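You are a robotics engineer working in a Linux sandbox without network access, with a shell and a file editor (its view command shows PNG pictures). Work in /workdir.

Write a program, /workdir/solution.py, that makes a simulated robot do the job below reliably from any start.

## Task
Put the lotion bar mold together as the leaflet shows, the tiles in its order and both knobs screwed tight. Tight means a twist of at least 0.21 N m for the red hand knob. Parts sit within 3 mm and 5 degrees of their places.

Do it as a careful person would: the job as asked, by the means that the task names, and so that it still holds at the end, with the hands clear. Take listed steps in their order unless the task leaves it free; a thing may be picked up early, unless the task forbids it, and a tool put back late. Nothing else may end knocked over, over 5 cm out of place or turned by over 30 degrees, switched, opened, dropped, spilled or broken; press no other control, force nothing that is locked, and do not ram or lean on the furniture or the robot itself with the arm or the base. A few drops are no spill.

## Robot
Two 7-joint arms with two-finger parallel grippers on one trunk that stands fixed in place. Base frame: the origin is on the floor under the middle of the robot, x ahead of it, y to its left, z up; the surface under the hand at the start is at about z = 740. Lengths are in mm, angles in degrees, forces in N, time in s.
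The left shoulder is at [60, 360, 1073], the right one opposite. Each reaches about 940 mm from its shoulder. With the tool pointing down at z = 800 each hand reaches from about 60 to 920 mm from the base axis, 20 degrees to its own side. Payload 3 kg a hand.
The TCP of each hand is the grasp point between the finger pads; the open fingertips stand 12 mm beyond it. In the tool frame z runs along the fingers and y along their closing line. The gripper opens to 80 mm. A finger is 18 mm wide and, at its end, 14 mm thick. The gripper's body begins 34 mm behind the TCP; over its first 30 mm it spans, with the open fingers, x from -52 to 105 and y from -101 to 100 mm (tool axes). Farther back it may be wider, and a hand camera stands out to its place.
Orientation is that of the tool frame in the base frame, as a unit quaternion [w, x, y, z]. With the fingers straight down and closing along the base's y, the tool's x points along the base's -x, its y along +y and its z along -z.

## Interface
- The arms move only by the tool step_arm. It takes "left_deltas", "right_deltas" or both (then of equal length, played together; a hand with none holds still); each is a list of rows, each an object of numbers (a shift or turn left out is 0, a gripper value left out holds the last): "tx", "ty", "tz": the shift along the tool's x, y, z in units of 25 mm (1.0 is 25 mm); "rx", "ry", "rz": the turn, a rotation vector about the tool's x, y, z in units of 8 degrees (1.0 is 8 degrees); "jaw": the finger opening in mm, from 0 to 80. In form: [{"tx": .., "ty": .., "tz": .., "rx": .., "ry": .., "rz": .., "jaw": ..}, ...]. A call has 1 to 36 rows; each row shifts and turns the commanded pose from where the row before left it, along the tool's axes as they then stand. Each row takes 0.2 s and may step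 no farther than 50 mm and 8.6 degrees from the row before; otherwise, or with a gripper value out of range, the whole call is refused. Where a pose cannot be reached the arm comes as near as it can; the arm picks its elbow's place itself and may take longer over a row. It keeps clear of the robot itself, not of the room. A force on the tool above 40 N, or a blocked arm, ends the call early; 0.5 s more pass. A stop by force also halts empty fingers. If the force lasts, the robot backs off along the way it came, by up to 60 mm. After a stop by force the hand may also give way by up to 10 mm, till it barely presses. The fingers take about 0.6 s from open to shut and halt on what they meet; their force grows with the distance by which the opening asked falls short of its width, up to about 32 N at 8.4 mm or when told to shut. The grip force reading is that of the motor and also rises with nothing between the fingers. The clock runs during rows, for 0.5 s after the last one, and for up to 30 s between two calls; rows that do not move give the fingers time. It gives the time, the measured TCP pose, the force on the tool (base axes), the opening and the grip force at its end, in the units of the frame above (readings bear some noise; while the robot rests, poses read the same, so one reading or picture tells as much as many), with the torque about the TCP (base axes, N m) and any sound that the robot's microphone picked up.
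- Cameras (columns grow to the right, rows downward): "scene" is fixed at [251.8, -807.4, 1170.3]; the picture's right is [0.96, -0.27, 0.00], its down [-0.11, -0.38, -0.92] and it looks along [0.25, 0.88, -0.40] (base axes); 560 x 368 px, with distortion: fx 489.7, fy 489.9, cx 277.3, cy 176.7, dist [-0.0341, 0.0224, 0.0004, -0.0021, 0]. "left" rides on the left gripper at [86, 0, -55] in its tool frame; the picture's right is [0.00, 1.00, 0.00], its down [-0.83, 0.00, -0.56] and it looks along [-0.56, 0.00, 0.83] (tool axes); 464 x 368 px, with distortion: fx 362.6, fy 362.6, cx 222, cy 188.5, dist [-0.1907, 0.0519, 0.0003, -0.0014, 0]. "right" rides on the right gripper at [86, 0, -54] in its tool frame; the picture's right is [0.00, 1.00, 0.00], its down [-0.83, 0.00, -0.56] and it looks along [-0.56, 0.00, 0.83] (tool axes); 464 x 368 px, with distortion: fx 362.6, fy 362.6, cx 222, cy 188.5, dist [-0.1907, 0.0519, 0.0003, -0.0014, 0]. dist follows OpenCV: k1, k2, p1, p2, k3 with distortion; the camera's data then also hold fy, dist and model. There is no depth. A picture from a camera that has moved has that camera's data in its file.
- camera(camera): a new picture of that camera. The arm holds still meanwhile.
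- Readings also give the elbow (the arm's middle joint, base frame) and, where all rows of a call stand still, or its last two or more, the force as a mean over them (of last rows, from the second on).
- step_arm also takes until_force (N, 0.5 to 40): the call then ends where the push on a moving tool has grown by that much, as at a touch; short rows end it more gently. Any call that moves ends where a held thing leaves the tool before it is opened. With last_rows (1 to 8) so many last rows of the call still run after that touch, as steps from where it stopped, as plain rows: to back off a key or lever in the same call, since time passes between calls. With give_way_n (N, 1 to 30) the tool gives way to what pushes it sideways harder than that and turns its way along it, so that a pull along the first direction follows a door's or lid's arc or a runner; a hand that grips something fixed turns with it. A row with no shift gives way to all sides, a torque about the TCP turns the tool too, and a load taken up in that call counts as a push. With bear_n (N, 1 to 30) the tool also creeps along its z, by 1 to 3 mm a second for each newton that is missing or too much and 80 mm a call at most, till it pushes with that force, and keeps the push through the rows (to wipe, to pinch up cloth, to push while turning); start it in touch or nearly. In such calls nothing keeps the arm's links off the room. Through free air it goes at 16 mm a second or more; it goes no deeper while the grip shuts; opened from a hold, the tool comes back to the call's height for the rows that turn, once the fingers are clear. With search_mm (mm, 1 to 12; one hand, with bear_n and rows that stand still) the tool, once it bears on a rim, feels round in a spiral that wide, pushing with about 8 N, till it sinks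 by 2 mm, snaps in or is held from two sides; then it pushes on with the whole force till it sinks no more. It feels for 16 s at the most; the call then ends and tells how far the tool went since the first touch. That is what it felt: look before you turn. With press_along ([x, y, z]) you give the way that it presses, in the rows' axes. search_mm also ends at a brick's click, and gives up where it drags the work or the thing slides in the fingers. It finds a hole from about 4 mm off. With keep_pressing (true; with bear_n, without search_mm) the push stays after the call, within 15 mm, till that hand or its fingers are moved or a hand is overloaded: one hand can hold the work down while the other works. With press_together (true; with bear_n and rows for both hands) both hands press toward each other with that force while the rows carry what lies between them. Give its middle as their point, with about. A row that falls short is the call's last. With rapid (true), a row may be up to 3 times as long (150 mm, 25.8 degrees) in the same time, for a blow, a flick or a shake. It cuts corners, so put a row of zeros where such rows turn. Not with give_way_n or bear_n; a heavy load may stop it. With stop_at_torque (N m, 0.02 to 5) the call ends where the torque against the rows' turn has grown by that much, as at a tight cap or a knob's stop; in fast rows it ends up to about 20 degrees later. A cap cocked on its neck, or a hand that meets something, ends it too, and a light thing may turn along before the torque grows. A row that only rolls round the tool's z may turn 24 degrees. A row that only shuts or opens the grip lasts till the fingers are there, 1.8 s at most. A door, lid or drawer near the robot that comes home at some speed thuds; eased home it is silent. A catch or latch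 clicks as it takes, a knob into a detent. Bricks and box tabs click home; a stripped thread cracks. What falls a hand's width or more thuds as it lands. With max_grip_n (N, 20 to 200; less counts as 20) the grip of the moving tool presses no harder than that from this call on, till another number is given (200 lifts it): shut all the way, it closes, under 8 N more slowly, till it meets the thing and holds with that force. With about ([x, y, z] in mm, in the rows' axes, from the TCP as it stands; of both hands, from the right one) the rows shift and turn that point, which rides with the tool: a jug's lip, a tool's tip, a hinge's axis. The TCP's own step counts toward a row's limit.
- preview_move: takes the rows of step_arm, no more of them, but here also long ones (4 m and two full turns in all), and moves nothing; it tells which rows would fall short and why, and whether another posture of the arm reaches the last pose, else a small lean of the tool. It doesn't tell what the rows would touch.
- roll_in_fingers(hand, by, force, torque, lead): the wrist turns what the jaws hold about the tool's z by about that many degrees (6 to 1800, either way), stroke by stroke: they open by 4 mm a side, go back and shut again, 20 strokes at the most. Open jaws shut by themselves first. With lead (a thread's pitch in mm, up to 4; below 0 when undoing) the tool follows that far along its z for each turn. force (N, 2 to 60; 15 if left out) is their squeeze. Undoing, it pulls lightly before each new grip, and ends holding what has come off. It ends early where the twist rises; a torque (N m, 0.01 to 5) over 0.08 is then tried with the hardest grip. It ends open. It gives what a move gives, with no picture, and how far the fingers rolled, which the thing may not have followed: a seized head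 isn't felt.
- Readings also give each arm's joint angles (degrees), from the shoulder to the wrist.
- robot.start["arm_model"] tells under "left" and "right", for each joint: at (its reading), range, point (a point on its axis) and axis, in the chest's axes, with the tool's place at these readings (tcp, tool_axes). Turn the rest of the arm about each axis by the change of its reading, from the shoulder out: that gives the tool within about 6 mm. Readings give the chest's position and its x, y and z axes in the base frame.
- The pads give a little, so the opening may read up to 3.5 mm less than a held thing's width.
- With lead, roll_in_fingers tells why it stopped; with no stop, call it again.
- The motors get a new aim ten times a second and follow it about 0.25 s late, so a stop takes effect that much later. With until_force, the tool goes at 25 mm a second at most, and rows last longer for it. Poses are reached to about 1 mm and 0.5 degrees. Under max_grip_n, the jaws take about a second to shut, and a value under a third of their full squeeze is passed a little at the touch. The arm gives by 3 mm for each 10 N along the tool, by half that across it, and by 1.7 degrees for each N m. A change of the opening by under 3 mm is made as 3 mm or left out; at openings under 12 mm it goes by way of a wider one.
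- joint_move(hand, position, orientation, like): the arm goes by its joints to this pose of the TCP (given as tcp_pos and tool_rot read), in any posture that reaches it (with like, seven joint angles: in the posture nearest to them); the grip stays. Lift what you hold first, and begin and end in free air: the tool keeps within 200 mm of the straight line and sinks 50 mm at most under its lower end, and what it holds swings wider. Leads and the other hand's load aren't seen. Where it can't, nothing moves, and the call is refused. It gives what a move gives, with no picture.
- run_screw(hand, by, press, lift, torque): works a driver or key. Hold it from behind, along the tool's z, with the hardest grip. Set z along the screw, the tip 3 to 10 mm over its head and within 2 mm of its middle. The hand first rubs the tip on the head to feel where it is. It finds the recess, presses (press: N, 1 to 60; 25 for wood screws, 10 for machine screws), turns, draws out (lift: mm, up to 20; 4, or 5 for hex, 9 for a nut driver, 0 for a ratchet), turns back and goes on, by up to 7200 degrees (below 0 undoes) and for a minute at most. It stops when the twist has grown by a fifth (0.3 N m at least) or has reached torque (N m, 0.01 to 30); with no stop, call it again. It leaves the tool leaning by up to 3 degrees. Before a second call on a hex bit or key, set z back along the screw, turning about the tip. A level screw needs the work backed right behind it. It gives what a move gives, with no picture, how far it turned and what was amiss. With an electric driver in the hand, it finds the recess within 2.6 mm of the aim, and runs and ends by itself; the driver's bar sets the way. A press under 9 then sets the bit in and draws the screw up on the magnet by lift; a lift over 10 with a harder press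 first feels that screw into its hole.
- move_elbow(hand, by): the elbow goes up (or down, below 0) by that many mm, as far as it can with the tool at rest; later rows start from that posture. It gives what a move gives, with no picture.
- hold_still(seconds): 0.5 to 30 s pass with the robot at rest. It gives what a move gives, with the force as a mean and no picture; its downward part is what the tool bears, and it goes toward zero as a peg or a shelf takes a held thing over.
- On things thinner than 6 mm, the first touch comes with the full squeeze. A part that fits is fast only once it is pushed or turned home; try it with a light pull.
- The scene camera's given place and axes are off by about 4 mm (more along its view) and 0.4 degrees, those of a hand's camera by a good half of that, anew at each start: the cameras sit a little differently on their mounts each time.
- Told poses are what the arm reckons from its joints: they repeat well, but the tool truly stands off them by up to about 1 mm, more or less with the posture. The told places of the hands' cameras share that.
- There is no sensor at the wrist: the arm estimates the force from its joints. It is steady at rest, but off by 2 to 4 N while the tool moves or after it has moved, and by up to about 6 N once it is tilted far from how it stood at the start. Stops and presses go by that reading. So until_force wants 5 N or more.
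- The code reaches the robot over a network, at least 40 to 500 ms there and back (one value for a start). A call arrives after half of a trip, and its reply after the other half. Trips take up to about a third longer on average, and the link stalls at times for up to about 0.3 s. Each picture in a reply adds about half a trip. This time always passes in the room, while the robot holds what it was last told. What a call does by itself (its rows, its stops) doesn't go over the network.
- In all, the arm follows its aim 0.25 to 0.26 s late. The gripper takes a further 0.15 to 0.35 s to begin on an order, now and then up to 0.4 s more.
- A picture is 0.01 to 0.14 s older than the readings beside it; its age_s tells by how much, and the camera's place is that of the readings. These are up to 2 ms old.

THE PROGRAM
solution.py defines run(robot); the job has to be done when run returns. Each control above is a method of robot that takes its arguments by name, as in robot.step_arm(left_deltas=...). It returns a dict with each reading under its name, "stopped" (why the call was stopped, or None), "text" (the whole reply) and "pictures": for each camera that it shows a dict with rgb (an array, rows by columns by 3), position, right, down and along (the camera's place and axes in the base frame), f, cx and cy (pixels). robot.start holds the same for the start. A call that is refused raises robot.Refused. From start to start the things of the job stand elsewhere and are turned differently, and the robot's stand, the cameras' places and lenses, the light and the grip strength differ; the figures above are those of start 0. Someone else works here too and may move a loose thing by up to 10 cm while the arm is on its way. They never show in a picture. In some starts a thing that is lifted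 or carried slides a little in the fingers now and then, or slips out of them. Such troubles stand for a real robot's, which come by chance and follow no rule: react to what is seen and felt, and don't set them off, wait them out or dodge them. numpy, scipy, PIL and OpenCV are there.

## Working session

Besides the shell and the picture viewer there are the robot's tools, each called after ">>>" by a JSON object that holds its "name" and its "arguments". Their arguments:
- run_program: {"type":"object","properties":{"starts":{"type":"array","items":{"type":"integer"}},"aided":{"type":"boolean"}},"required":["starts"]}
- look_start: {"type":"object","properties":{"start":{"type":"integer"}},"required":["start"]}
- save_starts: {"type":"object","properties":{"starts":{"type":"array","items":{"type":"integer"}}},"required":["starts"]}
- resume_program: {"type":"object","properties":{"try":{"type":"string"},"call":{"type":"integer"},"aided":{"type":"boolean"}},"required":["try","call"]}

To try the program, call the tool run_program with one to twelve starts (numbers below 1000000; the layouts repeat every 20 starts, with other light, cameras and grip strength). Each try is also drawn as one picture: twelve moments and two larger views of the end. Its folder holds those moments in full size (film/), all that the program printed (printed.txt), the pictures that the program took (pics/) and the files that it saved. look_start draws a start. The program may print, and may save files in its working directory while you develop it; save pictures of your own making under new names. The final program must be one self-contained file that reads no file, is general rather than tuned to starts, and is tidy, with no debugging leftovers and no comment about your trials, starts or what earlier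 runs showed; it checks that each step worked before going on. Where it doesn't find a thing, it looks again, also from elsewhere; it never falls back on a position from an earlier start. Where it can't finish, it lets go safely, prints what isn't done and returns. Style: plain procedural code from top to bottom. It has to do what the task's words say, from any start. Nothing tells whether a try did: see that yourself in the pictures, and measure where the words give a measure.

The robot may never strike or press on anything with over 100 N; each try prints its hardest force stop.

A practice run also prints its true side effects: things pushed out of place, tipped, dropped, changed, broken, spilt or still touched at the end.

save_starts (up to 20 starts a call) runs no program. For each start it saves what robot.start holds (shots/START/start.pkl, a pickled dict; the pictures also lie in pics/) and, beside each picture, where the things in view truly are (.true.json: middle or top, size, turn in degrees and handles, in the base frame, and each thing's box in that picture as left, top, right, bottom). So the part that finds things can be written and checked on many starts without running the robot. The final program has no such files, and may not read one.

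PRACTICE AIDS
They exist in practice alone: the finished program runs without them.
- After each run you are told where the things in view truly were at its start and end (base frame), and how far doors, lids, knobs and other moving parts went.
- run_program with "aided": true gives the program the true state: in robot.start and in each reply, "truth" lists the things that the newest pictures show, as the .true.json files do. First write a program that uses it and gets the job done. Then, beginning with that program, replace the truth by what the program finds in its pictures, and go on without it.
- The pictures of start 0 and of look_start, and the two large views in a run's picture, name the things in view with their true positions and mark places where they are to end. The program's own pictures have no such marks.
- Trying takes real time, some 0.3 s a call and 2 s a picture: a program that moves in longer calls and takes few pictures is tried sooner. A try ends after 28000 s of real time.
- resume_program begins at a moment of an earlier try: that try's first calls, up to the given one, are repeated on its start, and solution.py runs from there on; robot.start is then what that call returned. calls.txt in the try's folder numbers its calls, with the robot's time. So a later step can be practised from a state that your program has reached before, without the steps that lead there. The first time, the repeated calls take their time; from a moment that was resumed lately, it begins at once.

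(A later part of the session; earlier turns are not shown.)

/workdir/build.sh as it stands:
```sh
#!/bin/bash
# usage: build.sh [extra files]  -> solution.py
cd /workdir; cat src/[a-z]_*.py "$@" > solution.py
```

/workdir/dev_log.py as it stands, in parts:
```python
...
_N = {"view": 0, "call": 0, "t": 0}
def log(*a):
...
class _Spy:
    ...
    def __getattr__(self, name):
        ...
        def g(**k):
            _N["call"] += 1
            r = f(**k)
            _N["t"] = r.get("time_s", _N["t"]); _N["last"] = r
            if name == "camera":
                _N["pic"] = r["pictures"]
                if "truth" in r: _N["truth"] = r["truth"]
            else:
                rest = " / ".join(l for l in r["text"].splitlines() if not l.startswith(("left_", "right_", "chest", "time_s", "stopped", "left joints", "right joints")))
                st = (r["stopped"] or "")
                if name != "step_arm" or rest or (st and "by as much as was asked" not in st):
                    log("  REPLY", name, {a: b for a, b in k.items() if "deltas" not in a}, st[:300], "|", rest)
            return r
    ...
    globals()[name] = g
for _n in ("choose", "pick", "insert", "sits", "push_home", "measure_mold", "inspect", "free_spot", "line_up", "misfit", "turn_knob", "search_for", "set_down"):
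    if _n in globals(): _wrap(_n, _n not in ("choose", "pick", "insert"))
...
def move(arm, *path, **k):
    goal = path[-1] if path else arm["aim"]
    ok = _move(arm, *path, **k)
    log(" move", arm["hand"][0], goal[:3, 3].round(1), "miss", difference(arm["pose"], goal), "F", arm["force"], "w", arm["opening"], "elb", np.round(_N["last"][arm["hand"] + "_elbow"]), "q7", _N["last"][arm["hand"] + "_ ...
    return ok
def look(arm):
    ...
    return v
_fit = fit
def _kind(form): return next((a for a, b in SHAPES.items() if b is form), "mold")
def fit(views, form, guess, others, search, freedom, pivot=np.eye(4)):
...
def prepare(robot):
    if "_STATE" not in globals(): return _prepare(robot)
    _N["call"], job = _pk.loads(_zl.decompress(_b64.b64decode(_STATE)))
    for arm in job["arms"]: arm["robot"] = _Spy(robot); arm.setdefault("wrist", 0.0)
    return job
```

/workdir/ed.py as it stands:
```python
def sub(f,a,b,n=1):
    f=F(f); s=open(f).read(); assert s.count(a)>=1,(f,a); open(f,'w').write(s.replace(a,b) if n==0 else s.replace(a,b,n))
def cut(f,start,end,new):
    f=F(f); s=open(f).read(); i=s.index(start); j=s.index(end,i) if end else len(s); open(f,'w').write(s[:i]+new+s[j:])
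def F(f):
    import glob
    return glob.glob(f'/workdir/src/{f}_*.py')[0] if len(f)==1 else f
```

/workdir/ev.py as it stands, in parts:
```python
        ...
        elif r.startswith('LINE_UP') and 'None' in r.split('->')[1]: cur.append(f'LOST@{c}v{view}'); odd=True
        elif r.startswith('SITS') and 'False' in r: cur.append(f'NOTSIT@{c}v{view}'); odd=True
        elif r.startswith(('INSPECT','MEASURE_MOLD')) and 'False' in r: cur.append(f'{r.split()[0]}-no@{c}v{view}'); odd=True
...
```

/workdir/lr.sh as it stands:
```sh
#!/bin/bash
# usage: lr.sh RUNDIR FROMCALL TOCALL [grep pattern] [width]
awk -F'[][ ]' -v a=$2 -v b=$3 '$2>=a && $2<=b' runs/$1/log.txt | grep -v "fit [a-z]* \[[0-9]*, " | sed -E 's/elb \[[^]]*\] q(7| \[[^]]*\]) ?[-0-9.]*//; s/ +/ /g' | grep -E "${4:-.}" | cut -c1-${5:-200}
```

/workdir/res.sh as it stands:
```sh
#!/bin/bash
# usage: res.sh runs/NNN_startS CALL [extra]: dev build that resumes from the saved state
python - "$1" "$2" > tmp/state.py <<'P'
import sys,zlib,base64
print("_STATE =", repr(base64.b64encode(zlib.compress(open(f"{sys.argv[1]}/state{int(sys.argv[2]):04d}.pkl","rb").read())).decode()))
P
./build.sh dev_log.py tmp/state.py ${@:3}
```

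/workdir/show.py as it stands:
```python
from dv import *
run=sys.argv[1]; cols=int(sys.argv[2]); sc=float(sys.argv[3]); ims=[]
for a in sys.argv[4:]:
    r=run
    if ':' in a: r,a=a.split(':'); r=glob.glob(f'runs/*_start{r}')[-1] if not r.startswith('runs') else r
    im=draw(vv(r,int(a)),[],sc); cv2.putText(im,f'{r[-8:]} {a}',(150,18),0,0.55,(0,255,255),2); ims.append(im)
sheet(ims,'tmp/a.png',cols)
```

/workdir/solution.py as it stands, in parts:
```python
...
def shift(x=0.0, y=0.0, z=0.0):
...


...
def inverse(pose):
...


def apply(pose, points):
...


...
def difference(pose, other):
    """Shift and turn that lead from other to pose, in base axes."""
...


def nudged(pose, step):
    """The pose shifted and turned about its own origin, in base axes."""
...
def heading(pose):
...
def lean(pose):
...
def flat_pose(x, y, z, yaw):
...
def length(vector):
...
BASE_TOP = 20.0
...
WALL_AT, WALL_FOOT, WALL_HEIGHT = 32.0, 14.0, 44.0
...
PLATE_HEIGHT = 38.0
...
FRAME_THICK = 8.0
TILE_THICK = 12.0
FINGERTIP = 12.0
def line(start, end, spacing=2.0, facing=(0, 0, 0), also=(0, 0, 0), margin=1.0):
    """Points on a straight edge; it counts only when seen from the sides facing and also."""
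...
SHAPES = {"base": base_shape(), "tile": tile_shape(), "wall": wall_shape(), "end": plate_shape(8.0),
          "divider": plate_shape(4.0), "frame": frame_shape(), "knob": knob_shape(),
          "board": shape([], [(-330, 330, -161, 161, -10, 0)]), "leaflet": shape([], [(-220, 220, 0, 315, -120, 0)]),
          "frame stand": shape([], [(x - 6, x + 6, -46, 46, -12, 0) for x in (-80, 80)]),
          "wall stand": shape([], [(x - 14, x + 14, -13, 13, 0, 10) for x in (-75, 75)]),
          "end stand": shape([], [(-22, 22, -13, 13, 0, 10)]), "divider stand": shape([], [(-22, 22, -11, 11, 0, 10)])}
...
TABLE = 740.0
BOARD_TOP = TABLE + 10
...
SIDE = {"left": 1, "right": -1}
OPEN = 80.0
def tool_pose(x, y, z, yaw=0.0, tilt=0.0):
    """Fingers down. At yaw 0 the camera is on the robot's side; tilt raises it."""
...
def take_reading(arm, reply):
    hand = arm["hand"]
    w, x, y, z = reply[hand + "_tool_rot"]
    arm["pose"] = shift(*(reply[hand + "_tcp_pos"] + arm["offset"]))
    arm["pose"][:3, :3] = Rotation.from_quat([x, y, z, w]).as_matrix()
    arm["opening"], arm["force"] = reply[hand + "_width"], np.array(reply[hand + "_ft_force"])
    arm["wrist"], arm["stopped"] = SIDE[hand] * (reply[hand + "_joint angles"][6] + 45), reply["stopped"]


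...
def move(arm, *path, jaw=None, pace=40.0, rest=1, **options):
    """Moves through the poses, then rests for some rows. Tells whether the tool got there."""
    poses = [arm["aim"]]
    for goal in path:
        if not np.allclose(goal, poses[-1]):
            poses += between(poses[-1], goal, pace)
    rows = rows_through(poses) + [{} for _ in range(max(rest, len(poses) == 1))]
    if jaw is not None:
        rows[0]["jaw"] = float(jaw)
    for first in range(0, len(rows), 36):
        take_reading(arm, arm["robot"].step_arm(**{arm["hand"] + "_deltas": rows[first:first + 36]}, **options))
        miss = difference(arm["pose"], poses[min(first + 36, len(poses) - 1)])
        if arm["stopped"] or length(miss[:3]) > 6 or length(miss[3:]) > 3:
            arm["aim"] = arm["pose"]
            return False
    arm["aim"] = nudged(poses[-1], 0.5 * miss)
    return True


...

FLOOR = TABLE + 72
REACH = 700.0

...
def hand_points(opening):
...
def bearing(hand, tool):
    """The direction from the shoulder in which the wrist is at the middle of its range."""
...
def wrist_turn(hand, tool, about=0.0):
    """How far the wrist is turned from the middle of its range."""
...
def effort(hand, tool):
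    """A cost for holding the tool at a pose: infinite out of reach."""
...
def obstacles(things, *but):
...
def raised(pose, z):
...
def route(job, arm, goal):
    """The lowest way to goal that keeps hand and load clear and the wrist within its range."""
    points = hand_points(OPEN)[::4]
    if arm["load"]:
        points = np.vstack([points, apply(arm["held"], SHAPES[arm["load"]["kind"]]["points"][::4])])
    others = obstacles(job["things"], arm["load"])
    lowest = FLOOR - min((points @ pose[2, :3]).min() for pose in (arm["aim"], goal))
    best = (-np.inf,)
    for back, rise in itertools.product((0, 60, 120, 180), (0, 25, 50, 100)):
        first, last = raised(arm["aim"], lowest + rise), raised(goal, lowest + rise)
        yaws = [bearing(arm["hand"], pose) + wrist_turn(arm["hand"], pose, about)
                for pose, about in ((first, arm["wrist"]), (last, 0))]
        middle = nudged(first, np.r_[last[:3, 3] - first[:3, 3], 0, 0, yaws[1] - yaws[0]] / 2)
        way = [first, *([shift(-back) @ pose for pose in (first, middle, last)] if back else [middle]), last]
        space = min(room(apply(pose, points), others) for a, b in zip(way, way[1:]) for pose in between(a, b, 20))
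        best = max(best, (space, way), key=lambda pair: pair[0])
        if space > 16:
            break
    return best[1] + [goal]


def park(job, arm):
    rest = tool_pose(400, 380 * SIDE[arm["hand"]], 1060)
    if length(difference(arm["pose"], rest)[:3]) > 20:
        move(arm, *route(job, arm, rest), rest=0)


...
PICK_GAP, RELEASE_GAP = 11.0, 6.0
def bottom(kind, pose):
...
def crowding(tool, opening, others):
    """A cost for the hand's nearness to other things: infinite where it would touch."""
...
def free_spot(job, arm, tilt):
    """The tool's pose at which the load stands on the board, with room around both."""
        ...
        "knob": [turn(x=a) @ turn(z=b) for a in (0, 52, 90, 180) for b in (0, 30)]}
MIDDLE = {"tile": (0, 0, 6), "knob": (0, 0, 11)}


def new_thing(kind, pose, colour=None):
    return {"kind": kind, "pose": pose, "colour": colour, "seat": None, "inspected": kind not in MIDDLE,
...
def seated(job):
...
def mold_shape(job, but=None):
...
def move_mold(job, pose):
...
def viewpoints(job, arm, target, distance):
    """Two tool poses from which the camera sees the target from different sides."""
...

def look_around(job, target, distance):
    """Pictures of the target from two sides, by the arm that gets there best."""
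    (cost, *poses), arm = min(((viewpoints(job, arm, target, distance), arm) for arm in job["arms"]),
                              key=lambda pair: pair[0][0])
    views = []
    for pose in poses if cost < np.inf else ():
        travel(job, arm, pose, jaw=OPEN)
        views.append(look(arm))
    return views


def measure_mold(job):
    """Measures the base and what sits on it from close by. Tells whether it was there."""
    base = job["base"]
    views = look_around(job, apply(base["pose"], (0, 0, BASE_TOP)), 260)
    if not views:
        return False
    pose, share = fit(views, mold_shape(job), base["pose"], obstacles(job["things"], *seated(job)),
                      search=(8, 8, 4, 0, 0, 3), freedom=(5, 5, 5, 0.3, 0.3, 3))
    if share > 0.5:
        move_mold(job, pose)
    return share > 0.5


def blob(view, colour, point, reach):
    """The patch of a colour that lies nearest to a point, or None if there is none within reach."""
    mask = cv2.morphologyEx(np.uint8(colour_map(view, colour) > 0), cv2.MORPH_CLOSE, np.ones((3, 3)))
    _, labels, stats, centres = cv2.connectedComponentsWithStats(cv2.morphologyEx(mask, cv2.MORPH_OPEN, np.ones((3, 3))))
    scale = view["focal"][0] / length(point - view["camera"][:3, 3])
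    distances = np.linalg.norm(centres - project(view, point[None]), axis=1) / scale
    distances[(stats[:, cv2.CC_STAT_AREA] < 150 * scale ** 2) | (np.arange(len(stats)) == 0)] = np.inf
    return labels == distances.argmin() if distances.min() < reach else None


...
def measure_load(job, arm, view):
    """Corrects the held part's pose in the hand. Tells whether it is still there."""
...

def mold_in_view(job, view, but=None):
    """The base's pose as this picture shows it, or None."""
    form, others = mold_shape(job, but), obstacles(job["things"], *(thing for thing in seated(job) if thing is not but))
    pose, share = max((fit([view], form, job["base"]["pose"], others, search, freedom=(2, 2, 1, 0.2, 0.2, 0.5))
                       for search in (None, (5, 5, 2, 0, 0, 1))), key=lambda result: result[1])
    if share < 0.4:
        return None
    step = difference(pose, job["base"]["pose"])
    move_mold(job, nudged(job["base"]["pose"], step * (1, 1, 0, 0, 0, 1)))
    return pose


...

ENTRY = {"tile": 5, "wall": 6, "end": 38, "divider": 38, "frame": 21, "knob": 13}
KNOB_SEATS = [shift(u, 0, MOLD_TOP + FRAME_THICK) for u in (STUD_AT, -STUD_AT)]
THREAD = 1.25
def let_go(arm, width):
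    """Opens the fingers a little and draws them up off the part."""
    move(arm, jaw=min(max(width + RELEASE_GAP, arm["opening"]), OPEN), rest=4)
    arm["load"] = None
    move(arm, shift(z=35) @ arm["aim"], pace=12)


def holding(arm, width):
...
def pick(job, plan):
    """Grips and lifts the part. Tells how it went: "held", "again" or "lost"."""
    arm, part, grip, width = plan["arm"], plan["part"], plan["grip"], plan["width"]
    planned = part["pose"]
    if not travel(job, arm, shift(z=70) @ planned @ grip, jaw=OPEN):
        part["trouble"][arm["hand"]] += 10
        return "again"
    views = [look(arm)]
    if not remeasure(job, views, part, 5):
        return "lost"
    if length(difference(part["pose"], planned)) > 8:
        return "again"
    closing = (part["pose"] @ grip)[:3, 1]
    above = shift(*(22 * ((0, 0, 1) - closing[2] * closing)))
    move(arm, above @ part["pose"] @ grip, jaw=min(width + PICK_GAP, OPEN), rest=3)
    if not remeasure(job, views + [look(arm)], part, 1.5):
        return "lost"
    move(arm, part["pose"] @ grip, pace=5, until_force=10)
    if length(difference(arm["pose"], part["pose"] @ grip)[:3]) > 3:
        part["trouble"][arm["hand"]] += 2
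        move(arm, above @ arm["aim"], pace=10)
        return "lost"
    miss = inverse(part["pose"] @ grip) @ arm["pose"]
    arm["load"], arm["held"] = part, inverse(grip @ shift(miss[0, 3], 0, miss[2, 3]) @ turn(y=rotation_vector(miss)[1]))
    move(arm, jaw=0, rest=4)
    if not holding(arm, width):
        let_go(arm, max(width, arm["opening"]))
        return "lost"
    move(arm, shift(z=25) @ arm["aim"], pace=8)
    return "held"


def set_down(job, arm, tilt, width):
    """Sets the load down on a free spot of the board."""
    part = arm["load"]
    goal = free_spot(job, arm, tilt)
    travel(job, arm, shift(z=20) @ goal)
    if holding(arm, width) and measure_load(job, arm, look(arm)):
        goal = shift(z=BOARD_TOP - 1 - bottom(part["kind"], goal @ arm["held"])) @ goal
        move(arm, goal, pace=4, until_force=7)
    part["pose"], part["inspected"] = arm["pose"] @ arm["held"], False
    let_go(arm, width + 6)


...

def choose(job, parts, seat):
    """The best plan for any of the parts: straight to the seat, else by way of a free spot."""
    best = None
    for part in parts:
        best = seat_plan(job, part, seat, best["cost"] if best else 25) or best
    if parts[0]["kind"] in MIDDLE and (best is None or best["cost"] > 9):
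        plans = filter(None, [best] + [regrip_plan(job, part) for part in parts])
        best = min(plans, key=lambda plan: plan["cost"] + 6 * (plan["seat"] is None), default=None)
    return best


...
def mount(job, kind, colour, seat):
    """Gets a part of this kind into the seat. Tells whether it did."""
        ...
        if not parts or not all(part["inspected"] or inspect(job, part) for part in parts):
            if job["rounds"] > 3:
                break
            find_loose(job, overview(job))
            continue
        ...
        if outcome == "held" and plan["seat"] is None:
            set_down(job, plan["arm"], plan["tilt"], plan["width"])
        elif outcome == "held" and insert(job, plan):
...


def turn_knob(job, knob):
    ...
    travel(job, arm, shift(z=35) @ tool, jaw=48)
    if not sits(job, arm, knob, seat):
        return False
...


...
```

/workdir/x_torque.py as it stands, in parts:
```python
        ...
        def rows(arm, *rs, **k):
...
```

View /workdir/tmp/a.png

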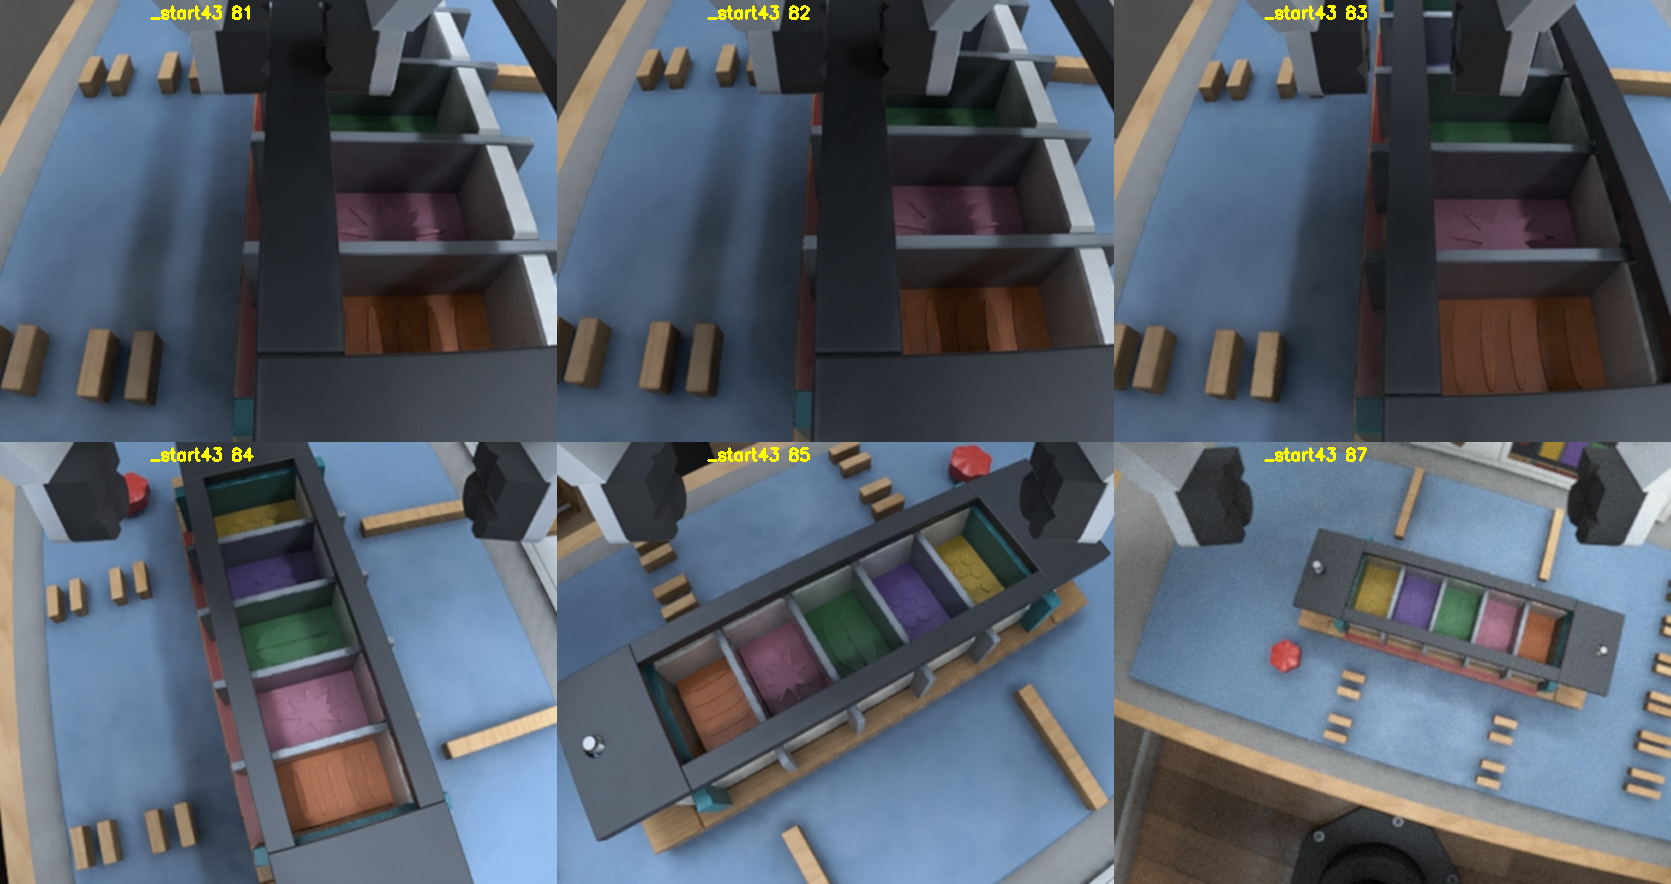

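```bash
cd /workdir && cp -r src src_v20 && cat > tmp/e1.py <<'E'
import sys; sys.path.insert(0,'/workdir')
from ed import *
sub('e','''    arm["wrist"], arm["stopped"] = SIDE[hand] * (reply[hand + "_joint angles"][6] + 45), reply["stopped"]''',
'''    arm["joints"], arm["stopped"] = reply[hand + "_joint angles"], reply["stopped"]''')
sub('e','''    """Moves through the poses, then rests for some rows. Tells whether the tool got there."""
    poses = [arm["aim"]]
''','''    """Sets the fingers, moves through the poses, then rests for some rows. Tells whether the tool got there."""
    poses = [arm["aim"]] * (1 if jaw is None else 2)
''')
sub('e','''        rows[0]["jaw"] = float(jaw)
''','''        rows[0] = {"jaw": float(jaw)}
''')
sub('f','''FLOOR = TABLE + 72
''','''FLOOR, HOVER, HIGH = TABLE + 72, TABLE + 110, TABLE + 220
''')
sub('f','''    points = hand_points(OPEN)[::4]
    if arm["load"]:''','''    points = hand_points(arm["opening"])[::4]
    if arm["load"]:''')
sub('f','''((first, arm["wrist"]), (last, 0))]''','''((first, SIDE[arm["hand"]] * (arm["joints"][6] + 45)), (last, 0))]''')
cut('f','def park(',None,'''def swing(arm, goal):
    """Rises, and goes by the joints to high over goal, which also brings the elbow back over the arm's line."""
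    hand, side, goal = arm["hand"], SIDE[arm["hand"]], raised(goal, HIGH)
    if arm["aim"][2, 3] < HIGH - 10:
        move(arm, raised(arm["aim"], HIGH), rest=0)
    x, y, z, w = Rotation.from_matrix(goal[:3, :3]).as_quat().tolist()
    posture = [-side * float(bearing(hand, goal)) - 45, 10, 0, 110, 0, 70, side * float(wrist_turn(hand, goal)) - 45]
    try:
        take_reading(arm, arm["robot"].joint_move(hand=hand, position=(goal[:3, 3] - arm["offset"]).tolist(),
                                                  orientation=[w, x, y, z], like=posture))
    except arm["robot"].Refused:
        return
    arm["aim"] = arm["pose"]


def go(job, arm, goal):
    if arm["load"] is None and (max(arm["pose"][2, 3], goal[2, 3]) > HIGH + 40 or abs(arm["joints"][2]) > 30):
        swing(arm, goal)
    return move(arm, *route(job, arm, goal))


def park(job, arm):
    rest = tool_pose(400, 380 * SIDE[arm["hand"]], 1060)
    if length(difference(arm["pose"], rest)[:3]) > 20:
        go(job, arm, rest)


def travel(job, arm, goal, jaw=None):
    """Takes the other arm out of the way, and this one to goal; there it sets the fingers."""
    for other in job["arms"]:
        if other is not arm:
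            park(job, other)
    return go(job, arm, goal) and (jaw is None or abs(arm["opening"] - jaw) < 3 or move(arm, jaw=jaw))


''')

# measuring
cut('h','def look_around(','def blob(','''def look_around(job, target, distance):
    """Pictures of the target from two sides, by the empty hand that gets there best."""
    ways = [(viewpoints(job, arm, target, distance), arm) for arm in job["arms"] if arm["load"] is None]
    (cost, *poses), arm = min(ways, key=lambda pair: pair[0][0] + (pair[1]["pose"][2, 3] > HIGH + 40))
    views = []
    for pose in sorted(poses, key=lambda pose: length(difference(pose, arm["pose"])[3:])) if cost < np.inf else ():
        travel(job, arm, pose, jaw=OPEN)
        views.append(look(arm))
    return views


def measure_mold(job):
    """Measures the base and what sits on it from close by. Tells whether it was there."""
    base = job["base"]
    views = look_around(job, apply(base["pose"], (0, 0, BASE_TOP)), 260)
    if not views:
        return False
    pose, share = fit(views, mold_shape(job), base["pose"], obstacles(job["things"], *seated(job)),
                      search=(8, 8, 4, 0, 0, 3), freedom=(5, 5, 5, 0.3, 0.3, 3))
    if share > 0.45:
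        move_mold(job, pose)
    return share > 0.45


''')
cut('h','def mold_in_view(',None,'''def mold_in_view(job, views, but=None):
    """The base's pose as these pictures show it, or None."""
    form, others = mold_shape(job, but), obstacles(job["things"], *(thing for thing in seated(job) if thing is not but))
    pose, share = max((fit(views, form, job["base"]["pose"], others, search, freedom=(2, 2, 1, 0.2, 0.2, 0.5))
                       for search in (None, (5, 5, 2, 0, 0, 1))), key=lambda result: result[1])
    if share < 0.4:
        return None
    step = difference(pose, job["base"]["pose"])
    move_mold(job, nudged(job["base"]["pose"], step * (1, 1, 0, 0, 0, 1)))
    return pose


def misfit(job, views, part, seat):
    """The pose of a part that is in or over its seat, in the seat's frame, or None."""
    part["pose"] = job["base"]["pose"] @ seat
    mold = mold_in_view(job, views, part) if views else None
    if mold is None:
        return None
    knob, half, results = part["kind"] == "knob", ENTRY[part["kind"]] / 2, []
    starts = ((3 * knob, None, 0.05), (half, (3, 3, half + 2, 0, 0 if knob else 4, 0), 0))
    for (height, search, favour), yaw in itertools.product(starts, (-20, 0, 20) if knob else (0,)):
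        pose, share = fit(views, SHAPES[part["kind"]], mold @ seat @ flat_pose(0, 0, height, yaw),
                          obstacles(job["things"], part), search, freedom=(2, 2, 3, 2, 2, 8 if knob else 2))
        results.append((share + favour, pose))
    share, part["pose"] = max(results, key=lambda result: result[0])
    return inverse(mold @ seat) @ part["pose"] if share > 0.5 else None


''')
sub('h','''MIDDLE = {"tile": (0, 0, 6), "knob": (0, 0, 11)}
''','''MIDDLE = {"tile": (0, 0, 6), "knob": (0, 0, 11)}
# how far over its seat a part begins to engage
ENTRY = {"tile": 5, "wall": 6, "end": 38, "divider": 38, "frame": 21, "knob": 13}
''')
sub('i','''ENTRY = {"tile": 5, "wall": 6, "end": 38, "divider": 38, "frame": 21, "knob": 13}
''','''PRESS_AT = {"tile": [(0, 0, TILE_THICK)], "wall": [(x, 0, WALL_HEIGHT) for x in (-80, 80)],
            "end": [(x, 0, PLATE_HEIGHT) for x in (-16, 16)], "divider": [(x, 0, PLATE_HEIGHT) for x in (-16, 16)],
            "frame": [(x, 0, FRAME_THICK) for x in (-110, 110)]}
''')
sub('i','''    move(arm, jaw=min(max(width + RELEASE_GAP, arm["opening"]), OPEN), rest=4)''','''    move(arm, jaw=min(max(width + RELEASE_GAP, arm["opening"]), OPEN), rest=2)''')
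sub('i','''travel(job, arm, shift(z=70) @ planned @ grip, jaw=OPEN)''','''travel(job, arm, raised(shift(z=70) @ planned @ grip, HOVER), jaw=OPEN)''')
sub('i','''    move(arm, above @ part["pose"] @ grip, jaw=min(width + PICK_GAP, OPEN), rest=3)
    if not remeasure''','''    move(arm, jaw=min(width + PICK_GAP, OPEN), rest=0)
    move(arm, above @ part["pose"] @ grip, pace=15, rest=2)
    if not remeasure''')
sub('i','''    move(arm, jaw=0, rest=4)
    if not holding''','''    plan["taken at"] = part["pose"]
    move(arm, jaw=0, rest=2)
    if not holding''')
cut('i','def set_down(','def choose(','''def set_down(job, plan):
    """Sets a tile or knob down on a free spot of the board, and any other part back where it was."""
    arm, part, width = plan["arm"], plan["part"], plan["width"]
    goal = free_spot(job, arm, plan.get("tilt", 0)) if part["kind"] in MIDDLE else None
    level = bottom(part["kind"], plan["taken at"]) if goal is None else BOARD_TOP
    if goal is None:
        goal = plan["taken at"] @ inverse(arm["held"])
    travel(job, arm, shift(z=20) @ goal)
    if holding(arm, width):
        measure_load(job, arm, look(arm))
        move(arm, shift(z=level - 1 - bottom(part["kind"], goal @ arm["held"])) @ goal, pace=4, until_force=7)
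    part["pose"], part["inspected"] = arm["pose"] @ arm["held"], part["kind"] not in MIDDLE
    let_go(arm, width + 6)


def line_up(job, arm, seat, width):
    """Brings the load over its seat. Gives the tool's pose with the load seated, or None."""
    entry = ENTRY[arm["load"]["kind"]]
    if not travel(job, arm, shift(z=entry + 12) @ job["base"]["pose"] @ seat @ inverse(arm["held"])):
        return None
    for _ in range(3):
        view = look(arm)
        mold = mold_in_view(job, [view]) if holding(arm, width) and measure_load(job, arm, view) else None
        if mold is None:
            return None
        goal = mold @ seat @ inverse(arm["held"])
        error = difference(goal, view["tool"])
        if length(error[:2]) < 2.5 and length(error[3:]) < 2:
            break
        move(arm, shift(z=entry + 9) @ goal, pace=6)
    return goal


def settle(arm):
    down = (-arm["pose"][2, :3]).tolist()
    take_reading(arm, arm["robot"].step_arm(**{arm["hand"] + "_deltas": [{}] * 10}, bear_n=10, search_mm=3, press_along=down))
    arm["aim"] = arm["pose"]


def push_home(arm, goal, kind):
    """Lowers the load into its seat, feeling for it if it sticks. Gives how far short it stays."""
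    move(arm, shift(z=ENTRY[kind] + 3) @ goal, pace=5)
    move(arm, shift(z=-2) @ goal, pace=3, until_force=8, rest=0)
    if arm["pose"][2, 3] - goal[2, 3] > (10 if kind == "knob" else 1.5):
        settle(arm)
    return arm["pose"][2, 3] - goal[2, 3]


def sits(part, seat, off):
    """Tells whether a part is in its seat, and notes it; a knob need only be on its stud."""
    if off is None or lean(off) > 3.5:
        return False
    if part["kind"] == "knob":
        there, place = length(off[:2, 3]) < 3 and off[2, 3] < 9, flat_pose(0, 0, off[2, 3], heading(off))
    else:
        points = np.array(PRESS_AT[part["kind"]])
        there = np.linalg.norm(apply(off, points) - points, axis=1).max() < 2.2 and abs(heading(off)) < 3.5
        place = shift(*off[:2, 3])
    if there:
        part["seat"] = seat @ place
    return there


def press_down(job, part):
    """Presses with the shut fingers on the higher end of a part that sticks in its seat."""
    spot = max(apply(part["pose"], PRESS_AT[part["kind"]]), key=lambda point: point[2])
    others = obstacles(job["things"], part)
    tools = [tool_pose(*spot + (0, 0, FINGERTIP), heading(part["pose"]) + yaw) for yaw in range(0, 360, 90)]
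    arm, tool = min(itertools.product(job["arms"], tools),
                    key=lambda pair: effort(pair[0]["hand"], pair[1]) + crowding(pair[1], 0, others))
    if travel(job, arm, raised(shift(z=20) @ tool, HOVER), jaw=0):
        move(arm, shift(z=6) @ tool, pace=10)
        move(arm, shift(z=-ENTRY[part["kind"]] - 5) @ tool, pace=3, until_force=20, rest=0)
        move(arm, shift(z=30) @ tool, pace=12)


def see_home(job, part, seat):
    """Looks at a part from two sides, and presses it down if it sticks. Tells whether it sits."""
    middle = apply(job["base"]["pose"] @ seat, np.mean(PRESS_AT.get(part["kind"], [MIDDLE["knob"]]), axis=0))
    for presses_left in (3, 2, 1, 0):
        off = misfit(job, look_around(job, middle, 260 if part["kind"] in ("wall", "frame") else 200), part, seat)
        if sits(part, seat, off):
            return True
        if off is None or length(off[:2, 3]) > 3.5 or part["kind"] == "knob" or not presses_left:
            return False
        press_down(job, part)


def insert(job, plan):
    """Puts the load into its seat. Tells whether it sits there."""
    arm, part, seat, width = plan["arm"], plan["part"], plan["seat"], plan["width"]
    entry = ENTRY[part["kind"]]
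    for _ in range(3):
        goal = line_up(job, arm, seat, width) if holding(arm, width) else None
        if not holding(arm, width):
            part["pose"], arm["load"] = arm["pose"] @ arm["held"], None
            return False
        if goal is None:
            break
        if push_home(arm, goal, part["kind"]) < {"knob": 10, "tile": 4, "wall": 4}.get(part["kind"], entry - 12):
            let_go(arm, width)
            return see_home(job, part, seat)
        move(arm, shift(z=entry + 12) @ goal, pace=6)
    part["trouble"][arm["hand"]] += 2
    set_down(job, plan)
    measure_mold(job)
    return False


''')
sub('i','''set_down(job, plan["arm"], plan["tilt"], plan["width"])''','''set_down(job, plan)''')
sub('i','''            if job["rounds"] > 3:
                break
''','')
sub('i','''if not sits(job, arm, knob, seat):''','''if not sits(knob, seat, misfit(job, [look(arm)], knob, seat)):''',0)
sub('dev_log.py','''"elb", np.round(_N["last"][arm["hand"] + "_elbow"]), "q7", _N["last"][arm["hand"] + "_joint angles"][6], k''','''"elb", np.round(_N["last"][arm["hand"] + "_elbow"]), "q", np.round(_N["last"][arm["hand"] + "_joint angles"]).astype(int), k''')
sub('dev_log.py','''"set_down"):''','''"set_down", "see_home", "press_down"):''')
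sub('dev_log.py','''            r = f(**k)
''','''            try: r = f(**k)
            except self._r.Refused as e:
                log("EVENT REFUSED", name, str(e)[:200].replace(" ", "_")); raise
''')
sub('dev_log.py','''arm.setdefault("wrist", 0.0)''','''arm.setdefault("joints", [0, 0, 0, 0, 0, 0, SIDE[arm["hand"]] * arm.get("wrist", 0) - 45])''')
sub('dev_log.py','''_fit = fit
''','''_swing = swing
def swing(arm, goal):
    _swing(arm, goal)
    log(" swing", arm["hand"][0], raised(goal, HIGH)[:3, 3].round(1), "miss", difference(arm["pose"], raised(goal, HIGH)), "q", np.round(arm["joints"]).astype(int))
_settle = settle
def settle(arm):
    a = arm["pose"]; _settle(arm); log("EVENT settle", str(difference(arm["pose"], a).round(1)).replace(" ", ","), arm["force"])
_fit = fit
''')
sub('dev_log.py','''("left_", "right_", "chest", "time_s", "stopped", "left joints", "right joints")''','''("left_", "right_", "chest", "time_s", "stopped", "left joints", "right joints", "stops so far", "hardest press")''')
sub('dev_log.py','''if name != "step_arm" or rest''','''if name not in ("step_arm", "joint_move") or rest''')
E
python tmp/e1.py && ./res.sh runs/020_start43 253 && python -m pyflakes solution.py; grep -h "hardest press" runs/020_start4*/log.txt | head -3 | cut -c1-300
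```

```text
[88 172s]   REPLY step_arm {} stopped in row 2 (left hand): the arm was blocked; the commanded pose is now the measured one | the left forearm leant on something, up to 33 N / hardest press of base, trunk or arm so far: 32 N / stops so far: 3
[89 174s]   REPLY step_arm {}  | hardest press of base, trunk or arm so far: 32 N / stops so far: 3
[91 176s]   REPLY step_arm {} stopped in row 2 (left hand): the arm was blocked; the commanded pose is now the measured one | the left forearm leant on something, up to 31 N / hardest press of base, trunk or arm so far: 32 N / stops so far: 4
python3.13: No module named pyflakes
```

```bash
cd /workdir && python - <<'E'
from ed import *
sub('dev_log.py',''', "stops so far", "hardest press")''',''', "stops so far")''')
sub('ev.py',"""r'hardest press.*?(\\d+ N) / stops so far: (\\d+)'""","""r'hardest press.*?(\\d+ N)()'""")
sub('ev.py',"""r'hardest press.*?so far: \\d+ N / stops so far: \\d+'""","""r'hardest press.*?so far: \\d+ N'""")
sub('ev.py',"""        elif r.startswith('SITS') and 'False' in r:""","""        elif r.startswith('PRESS_DOWN'): cur.append(f'PRESSDOWN@{c}'); odd=True
        elif r.startswith('SET_DOWN'): cur.append(f'setdown@{c}')
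        elif r.startswith('SITS') and 'False' in r:""")
sub('lr.sh',r"""s/elb \[[^]]*\] q(7| \[[^]]*\]) ?[-0-9.]*//""",r"""s/elb \[[^]]*\] (q7 [-0-9.]*|q \[[^]]*\])//""")
E
./res.sh runs/020_start43 253 && python -c "import solution" && rm -f log.txt fits.pkl
```

```text
(no output)
```

>>> {"name": "resume_program", "arguments": {"try": "020_start43", "call": 253}}

```text
start 43: the program ran to its end; ended at 1172 s after 246 calls; force stops 0; side effects: none; picture: runs/021_start43/film.png
truly, at the start (base frame, mm): mold base middle [611.0, 40.0, 790.0], turned -90.0 degrees; honeycomb tile middle [601.0, 250.0, 756.0], turned -90.0 degrees; flower tile middle [766.0, 426.0, 746.0], turned 156.0 degrees; leaf tile middle [748.0, 244.0, 756.0], turned 83.0 degrees; star tile middle [519.0, 346.0, 756.0], turned -169.0 degrees; stripe tile middle [694.0, 314.0, 756.0], turned -32.0 degrees; long mold wall middle [473.0, 40.0, 772.0], turned -90.0 degrees; long mold wall middle [519.0, 40.0, 772.0], turned -90.0 degrees; mold end middle [721.0, -205.0, 769.0], turned 0.0 degrees; mold divider middle [678.0, -205.0, 769.0], turned 0.0 degrees; mold divider middle [635.0, -205.0, 769.0], turned 0.0 degrees; mold divider middle [592.0, -205.0, 769.0], turned 0.0 degrees; mold divider middle [549.0, -205.0, 769.0], turned 0.0 degrees; mold end middle [506.0, -205.0, 769.0], turned 0.0 degrees; clamp frame middle [725.0, 40.0, 766.0], turned -90.0 degrees; red hand knob middle [527.0, 193.0, 760.0], turned 102.0 degrees
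truly, at the end (base frame, mm): mold base middle [604.0, 38.0, 790.0], turned -95.0 degrees; honeycomb tile middle [610.0, 118.0, 776.0], turned -95.0 degrees; flower tile middle [607.0, 78.0, 776.0], turned 86.0 degrees; leaf tile middle [604.0, 38.0, 776.0], turned -94.0 degrees; star tile middle [600.0, -2.0, 776.0], turned 85.0 degrees; stripe tile middle [597.0, -41.0, 776.0], turned -95.0 degrees; long mold wall middle [636.0, 36.0, 786.0], turned -95.0 degrees; long mold wall middle [572.0, 41.0, 786.0], turned -95.0 degrees; mold end middle [612.0, 140.0, 789.0], turned -95.0 degrees; mold divider middle [609.0, 98.0, 789.0], turned -95.0 degrees; mold divider middle [605.0, 58.0, 789.0], turned -95.0 degrees; mold divider middle [602.0, 18.0, 789.0], turned -95.0 degrees; mold divider middle [599.0, -22.0, 789.0], turned -95.0 degrees; mold end middle [596.0, -63.0, 789.0], turned -95.0 degrees; clamp frame middle [604.0, 37.0, 828.0], turned -95.0 degrees; red hand knob middle [593.0, -94.0, 825.0], turned 107.0 degrees
Not done: tightening gave up
```

```bash
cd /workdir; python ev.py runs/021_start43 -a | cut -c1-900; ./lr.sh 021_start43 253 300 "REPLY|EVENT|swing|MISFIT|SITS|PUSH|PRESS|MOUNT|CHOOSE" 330
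```

```text
== runs/021_start43 Not done: tightening gave up
   start
   [253] frame dark: plan(r c5.8 t0 w12) {stopped in row 10 (right hand): it sank and bears again, or is held fr}@267 settle [-2.,,-1.4,,0.3,,0.,,-0.6,-0.,] [ 0.8 -1.1 0. ]@267v2 push2
   [274] knob red: plan(l c1.9 t8 w32) push7
   [305] knob red: plan(l c3.9 t8 w32) push7
   [324] tighten: t {the grip shut on nothing}@345 NOTSIT@348v22 t t NOTSIT@366v25 t t NOTSIT@383v28 t NOTSIT@394v30 t NOTSIT@400v31 t NOTSIT@411v33 t NOTSIT@417v34 t T NOTSIT@434v37 t NOTSIT@445v39 t NOTSIT@451v40 t NOTSIT@462v42 t NOTSIT@468v43 t NOTSIT@474v44 t NOTSIT@480v45 t NOTSIT@486v46 t NOTSIT@492v47 t
[253 0s] MOUNT frame dark
[253 0s] CHOOSE -> PLAN dark frame <[724.3 39.9 762.4] h90.3 l0.2> right cost 5.8 grip <[-36. 33. 13.7] h180.0 l180.0> w12 tilt None seat <[ 0. 0. 58.] h180.0 l0.0> (0.2s)
[267 479s] REPLY step_arm {'bear_n': 10, 'search_mm': 3, 'press_along': [0.0014084154825673573, 0.004245252349443085, 0.9999899970491294]} stopped in row 10 (right hand): it sank and bears again, or is held from two sides; the commanded pose is now the measured one | the right tool went since the first touch: [-2.0, -1.7, -0.1]
[267 479s] EVENT settle [-2.,,-1.4,,0.3,,0.,,-0.6,-0.,] [ 0.8 -1.1 0. ]
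[267 479s] PUSH_HOME right <[578.3 4.5 821.3] h-90.2 l179.7> frame -> 1.87 (0.0s)
[274 489s] MISFIT [ ] dark frame <[609.9 39.7 809.3] h90.1 l0.7> <[ 0. 0. 58.] h180.0 l0.0> -> <[0.2 0.5 0.2] h0.1 l0.5> (1.4s)
[274 489s] SITS dark frame <[609.9 39.7 809.3] h90.1 l0.7> <[ 0. 0. 58.] h180.0 l0.0> <[0.2 0.5 0.2] h0.1 l0.5> -> True (0.0s)
[274 489s] MOUNT knob red
[275 494s] swing r [ 400. -380. 1060.] miss [ 0.29 0.09 -0.22 -0.23 0.11 -0.11] q [ -4 -37 0 155 0 62 -3]
[277 498s] swing l [513.7 215.3 960. ] miss [ 0.16 0.26 -0.47 0.16 0.04 -0. ] q [ 16 -3 1 140 0 43 -42]
[286 514s] CHOOSE -> PLAN red knob <[527.3 192.6 749.9] h11.9 l0.0> left cost 1.9 grip <[-0.8 0.4 18.7] h150.0 l172.5> w32 tilt None seat <[133. 0. 66.] h30.0 l0.0> (0.9s)
[298 536s] PUSH_HOME left <[610.6 -93.4 834.8] h90.1 l172.6> knob -> 6.57 (0.0s)
```

```bash
cd /workdir && ./lr.sh 021_start43 305 400 "REPLY|EVENT|MISFIT|TURN|PUSH|PRESS|MOUNT|CHOOSE" 330 | head -50; python show.py runs/021_start43 3 1.2 17 18 19 20 21 22
```

```text
[305 545s] MISFIT [ ] red knob <[610.5 -94.3 822.7] h-59.3 l0.1> <[133. 0. 66.] h30.0 l0.0> -> <[-0.5 0.6 7.1] h0.7 l0.4> (1.6s)
[305 545s] MOUNT knob red
[305 545s] CHOOSE -> PLAN red knob <[822.2 309.9 733.3] h44.5 l0.0> left cost 3.9 grip <[ 0. 1.3 21.7] h90.0 l172.5> w32 tilt None seat <[-133. 0. 66.] h120.0 l0.0> (1.4s)
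[317 570s] PUSH_HOME left <[609.1 172.7 837.7] h120.0 l172.1> knob -> 6.76 (0.0s)
[324 579s] MISFIT [ ] red knob <[609.8 171.4 823. ] h29.3 l0.7> <[-133. 0. 66.] h120.0 l0.0> -> <[0.2 0.1 7. ] h-0.8 l0.7> (2.2s)
[324 579s] MOUNT tighten
[331 593s] MISFIT [] red knob <[610.2 -93.1 825.2] h-117.3 l0.4> <[133. 0. 66.] h0.0 l0.0> -> <[ 0.1 -0. 8.4] h-27.3 l0.3> (0.9s)
[333 654s] REPLY roll_in_fingers {'hand': 'right', 'by': 870.0, 'lead': 1.25, 'force': 60, 'torque': 0.6} | fingers rolled: 870.0 / strokes: 6
[336 656s] MISFIT [] red knob <[609.6 -93.3 821.3] h-89.6 l0.3> <[133. 0. 66.] h0.0 l0.0> -> <[-0.5 0.5 4.1] h0.6 l0.3> (0.6s)
[336 656s] TURN_KNOB red knob <[609.6 -93.3 821.3] h-89.6 l0.3> -> False (1.6s)
[343 669s] MISFIT [] red knob <[610.3 171.5 823.5] h-90.7 l0.4> <[-133. 0. 66.] h0.0 l0.0> -> <[-0.2 0.1 6.8] h-0.5 l0.3> (0.9s)
[345 719s] REPLY roll_in_fingers {'hand': 'left', 'by': 870.0, 'lead': 1.25, 'force': 60, 'torque': 0.6} the grip shut on nothing | fingers rolled: 540.0 / strokes: 4
[348 722s] MISFIT [] red knob <[610. 171.1 819.7] h-69.5 l0.2> <[-133. 0. 66.] h0.0 l0.0> -> None (0.8s)
[348 722s] TURN_KNOB red knob <[610. 171.1 819.7] h-69.5 l0.2> -> False (1.8s)
[354 732s] MISFIT [] red knob <[609.9 -93.1 822.1] h-89.9 l0.5> <[133. 0. 66.] h0.0 l0.0> -> <[-0. 0.1 5.1] h0.2 l0.3> (0.9s)
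[356 793s] REPLY roll_in_fingers {'hand': 'right', 'by': 870.0, 'lead': 1.25, 'force': 60, 'torque': 0.6} | fingers rolled: 870.0 / strokes: 6
[359 796s] MISFIT [] red knob <[608.4 -92.6 819. ] h-117.1 l0.2> <[133. 0. 66.] h0.0 l0.0> -> <[-1.2 0.2 1.9] h-26.8 l0.0> (0.7s)
[359 796s] TURN_KNOB red knob <[608.4 -92.6 819. ] h-117.1 l0.2> -> False (1.7s)
[366 808s] MISFIT [] red knob <[609.8 171.3 819.6] h-90.6 l0.2> <[-133. 0. 66.] h0.0 l0.0> -> None (0.9s)
[366 808s] TURN_KNOB red knob <[609.8 171.3 819.6] h-90.6 l0.2> -> False (0.9s)
[372 819s] MISFIT [] red knob <[608.8 -93.8 819.6] h-117.0 l0.3> <[133. 0. 66.] h0.0 l0.0> -> <[ 0.4 -0.3 2.7] h-26.8 l0.3> (0.9s)
[374 856s] REPLY roll_in_fingers {'hand': 'right', 'by': 510.0, 'lead': 1.25, 'force': 60, 'torque': 0.6} | fingers rolled: 510.0 / strokes: 4
[377 859s] MISFIT [] red knob <[608.5 -92.4 818.1] h-89.9 l0.4> <[133. 0. 66.] h0.0 l0.0> -> <[-2.1 0.2 0.6] h0.4 l0.2> (0.7s)
[377 859s] TURN_KNOB red knob <[608.5 -92.4 818.1] h-89.9 l0.4> -> False (1.7s)
[383 870s] MISFIT [] red knob <[609.3 171.6 817.7] h-90.2 l0.2> <[-133. 0. 66.] h0.0 l0.0> -> None (0.5s)
[383 870s] TURN_KNOB red knob <[609.3 171.6 817.7] h-90.2 l0.2> -> False (0.5s)
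[389 880s] MISFIT [] red knob <[608.1 -94.3 818.4] h-90.1 l0.2> <[133. 0. 66.] h0.0 l0.0> -> <[ 0.8 -0.5 1.7] h-0.0 l0.2> (0.9s)
[391 902s] REPLY roll_in_fingers {'hand': 'right', 'by': 210.0, 'lead': 1.25, 'force': 60, 'torque': 0.6} | fingers rolled: 210.0 / strokes: 3
[394 905s] MISFIT [] red knob <[607.4 -95.5 820.5] h-89.5 l0.8> <[133. 0. 66.] h0.0 l0.0> -> None (1.0s)
[394 905s] TURN_KNOB red knob <[607.4 -95.5 820.5] h-89.5 l0.8> -> False (2.0s)
[400 915s] MISFIT [] red knob <[611.3 171.6 817.7] h-90.6 l0.2> <[-133. 0. 66.] h0.0 l0.0> -> None (0.5s)
[400 915s] TURN_KNOB red knob <[611.3 171.6 817.7] h-90.6 l0.2> -> False (0.5s)
```

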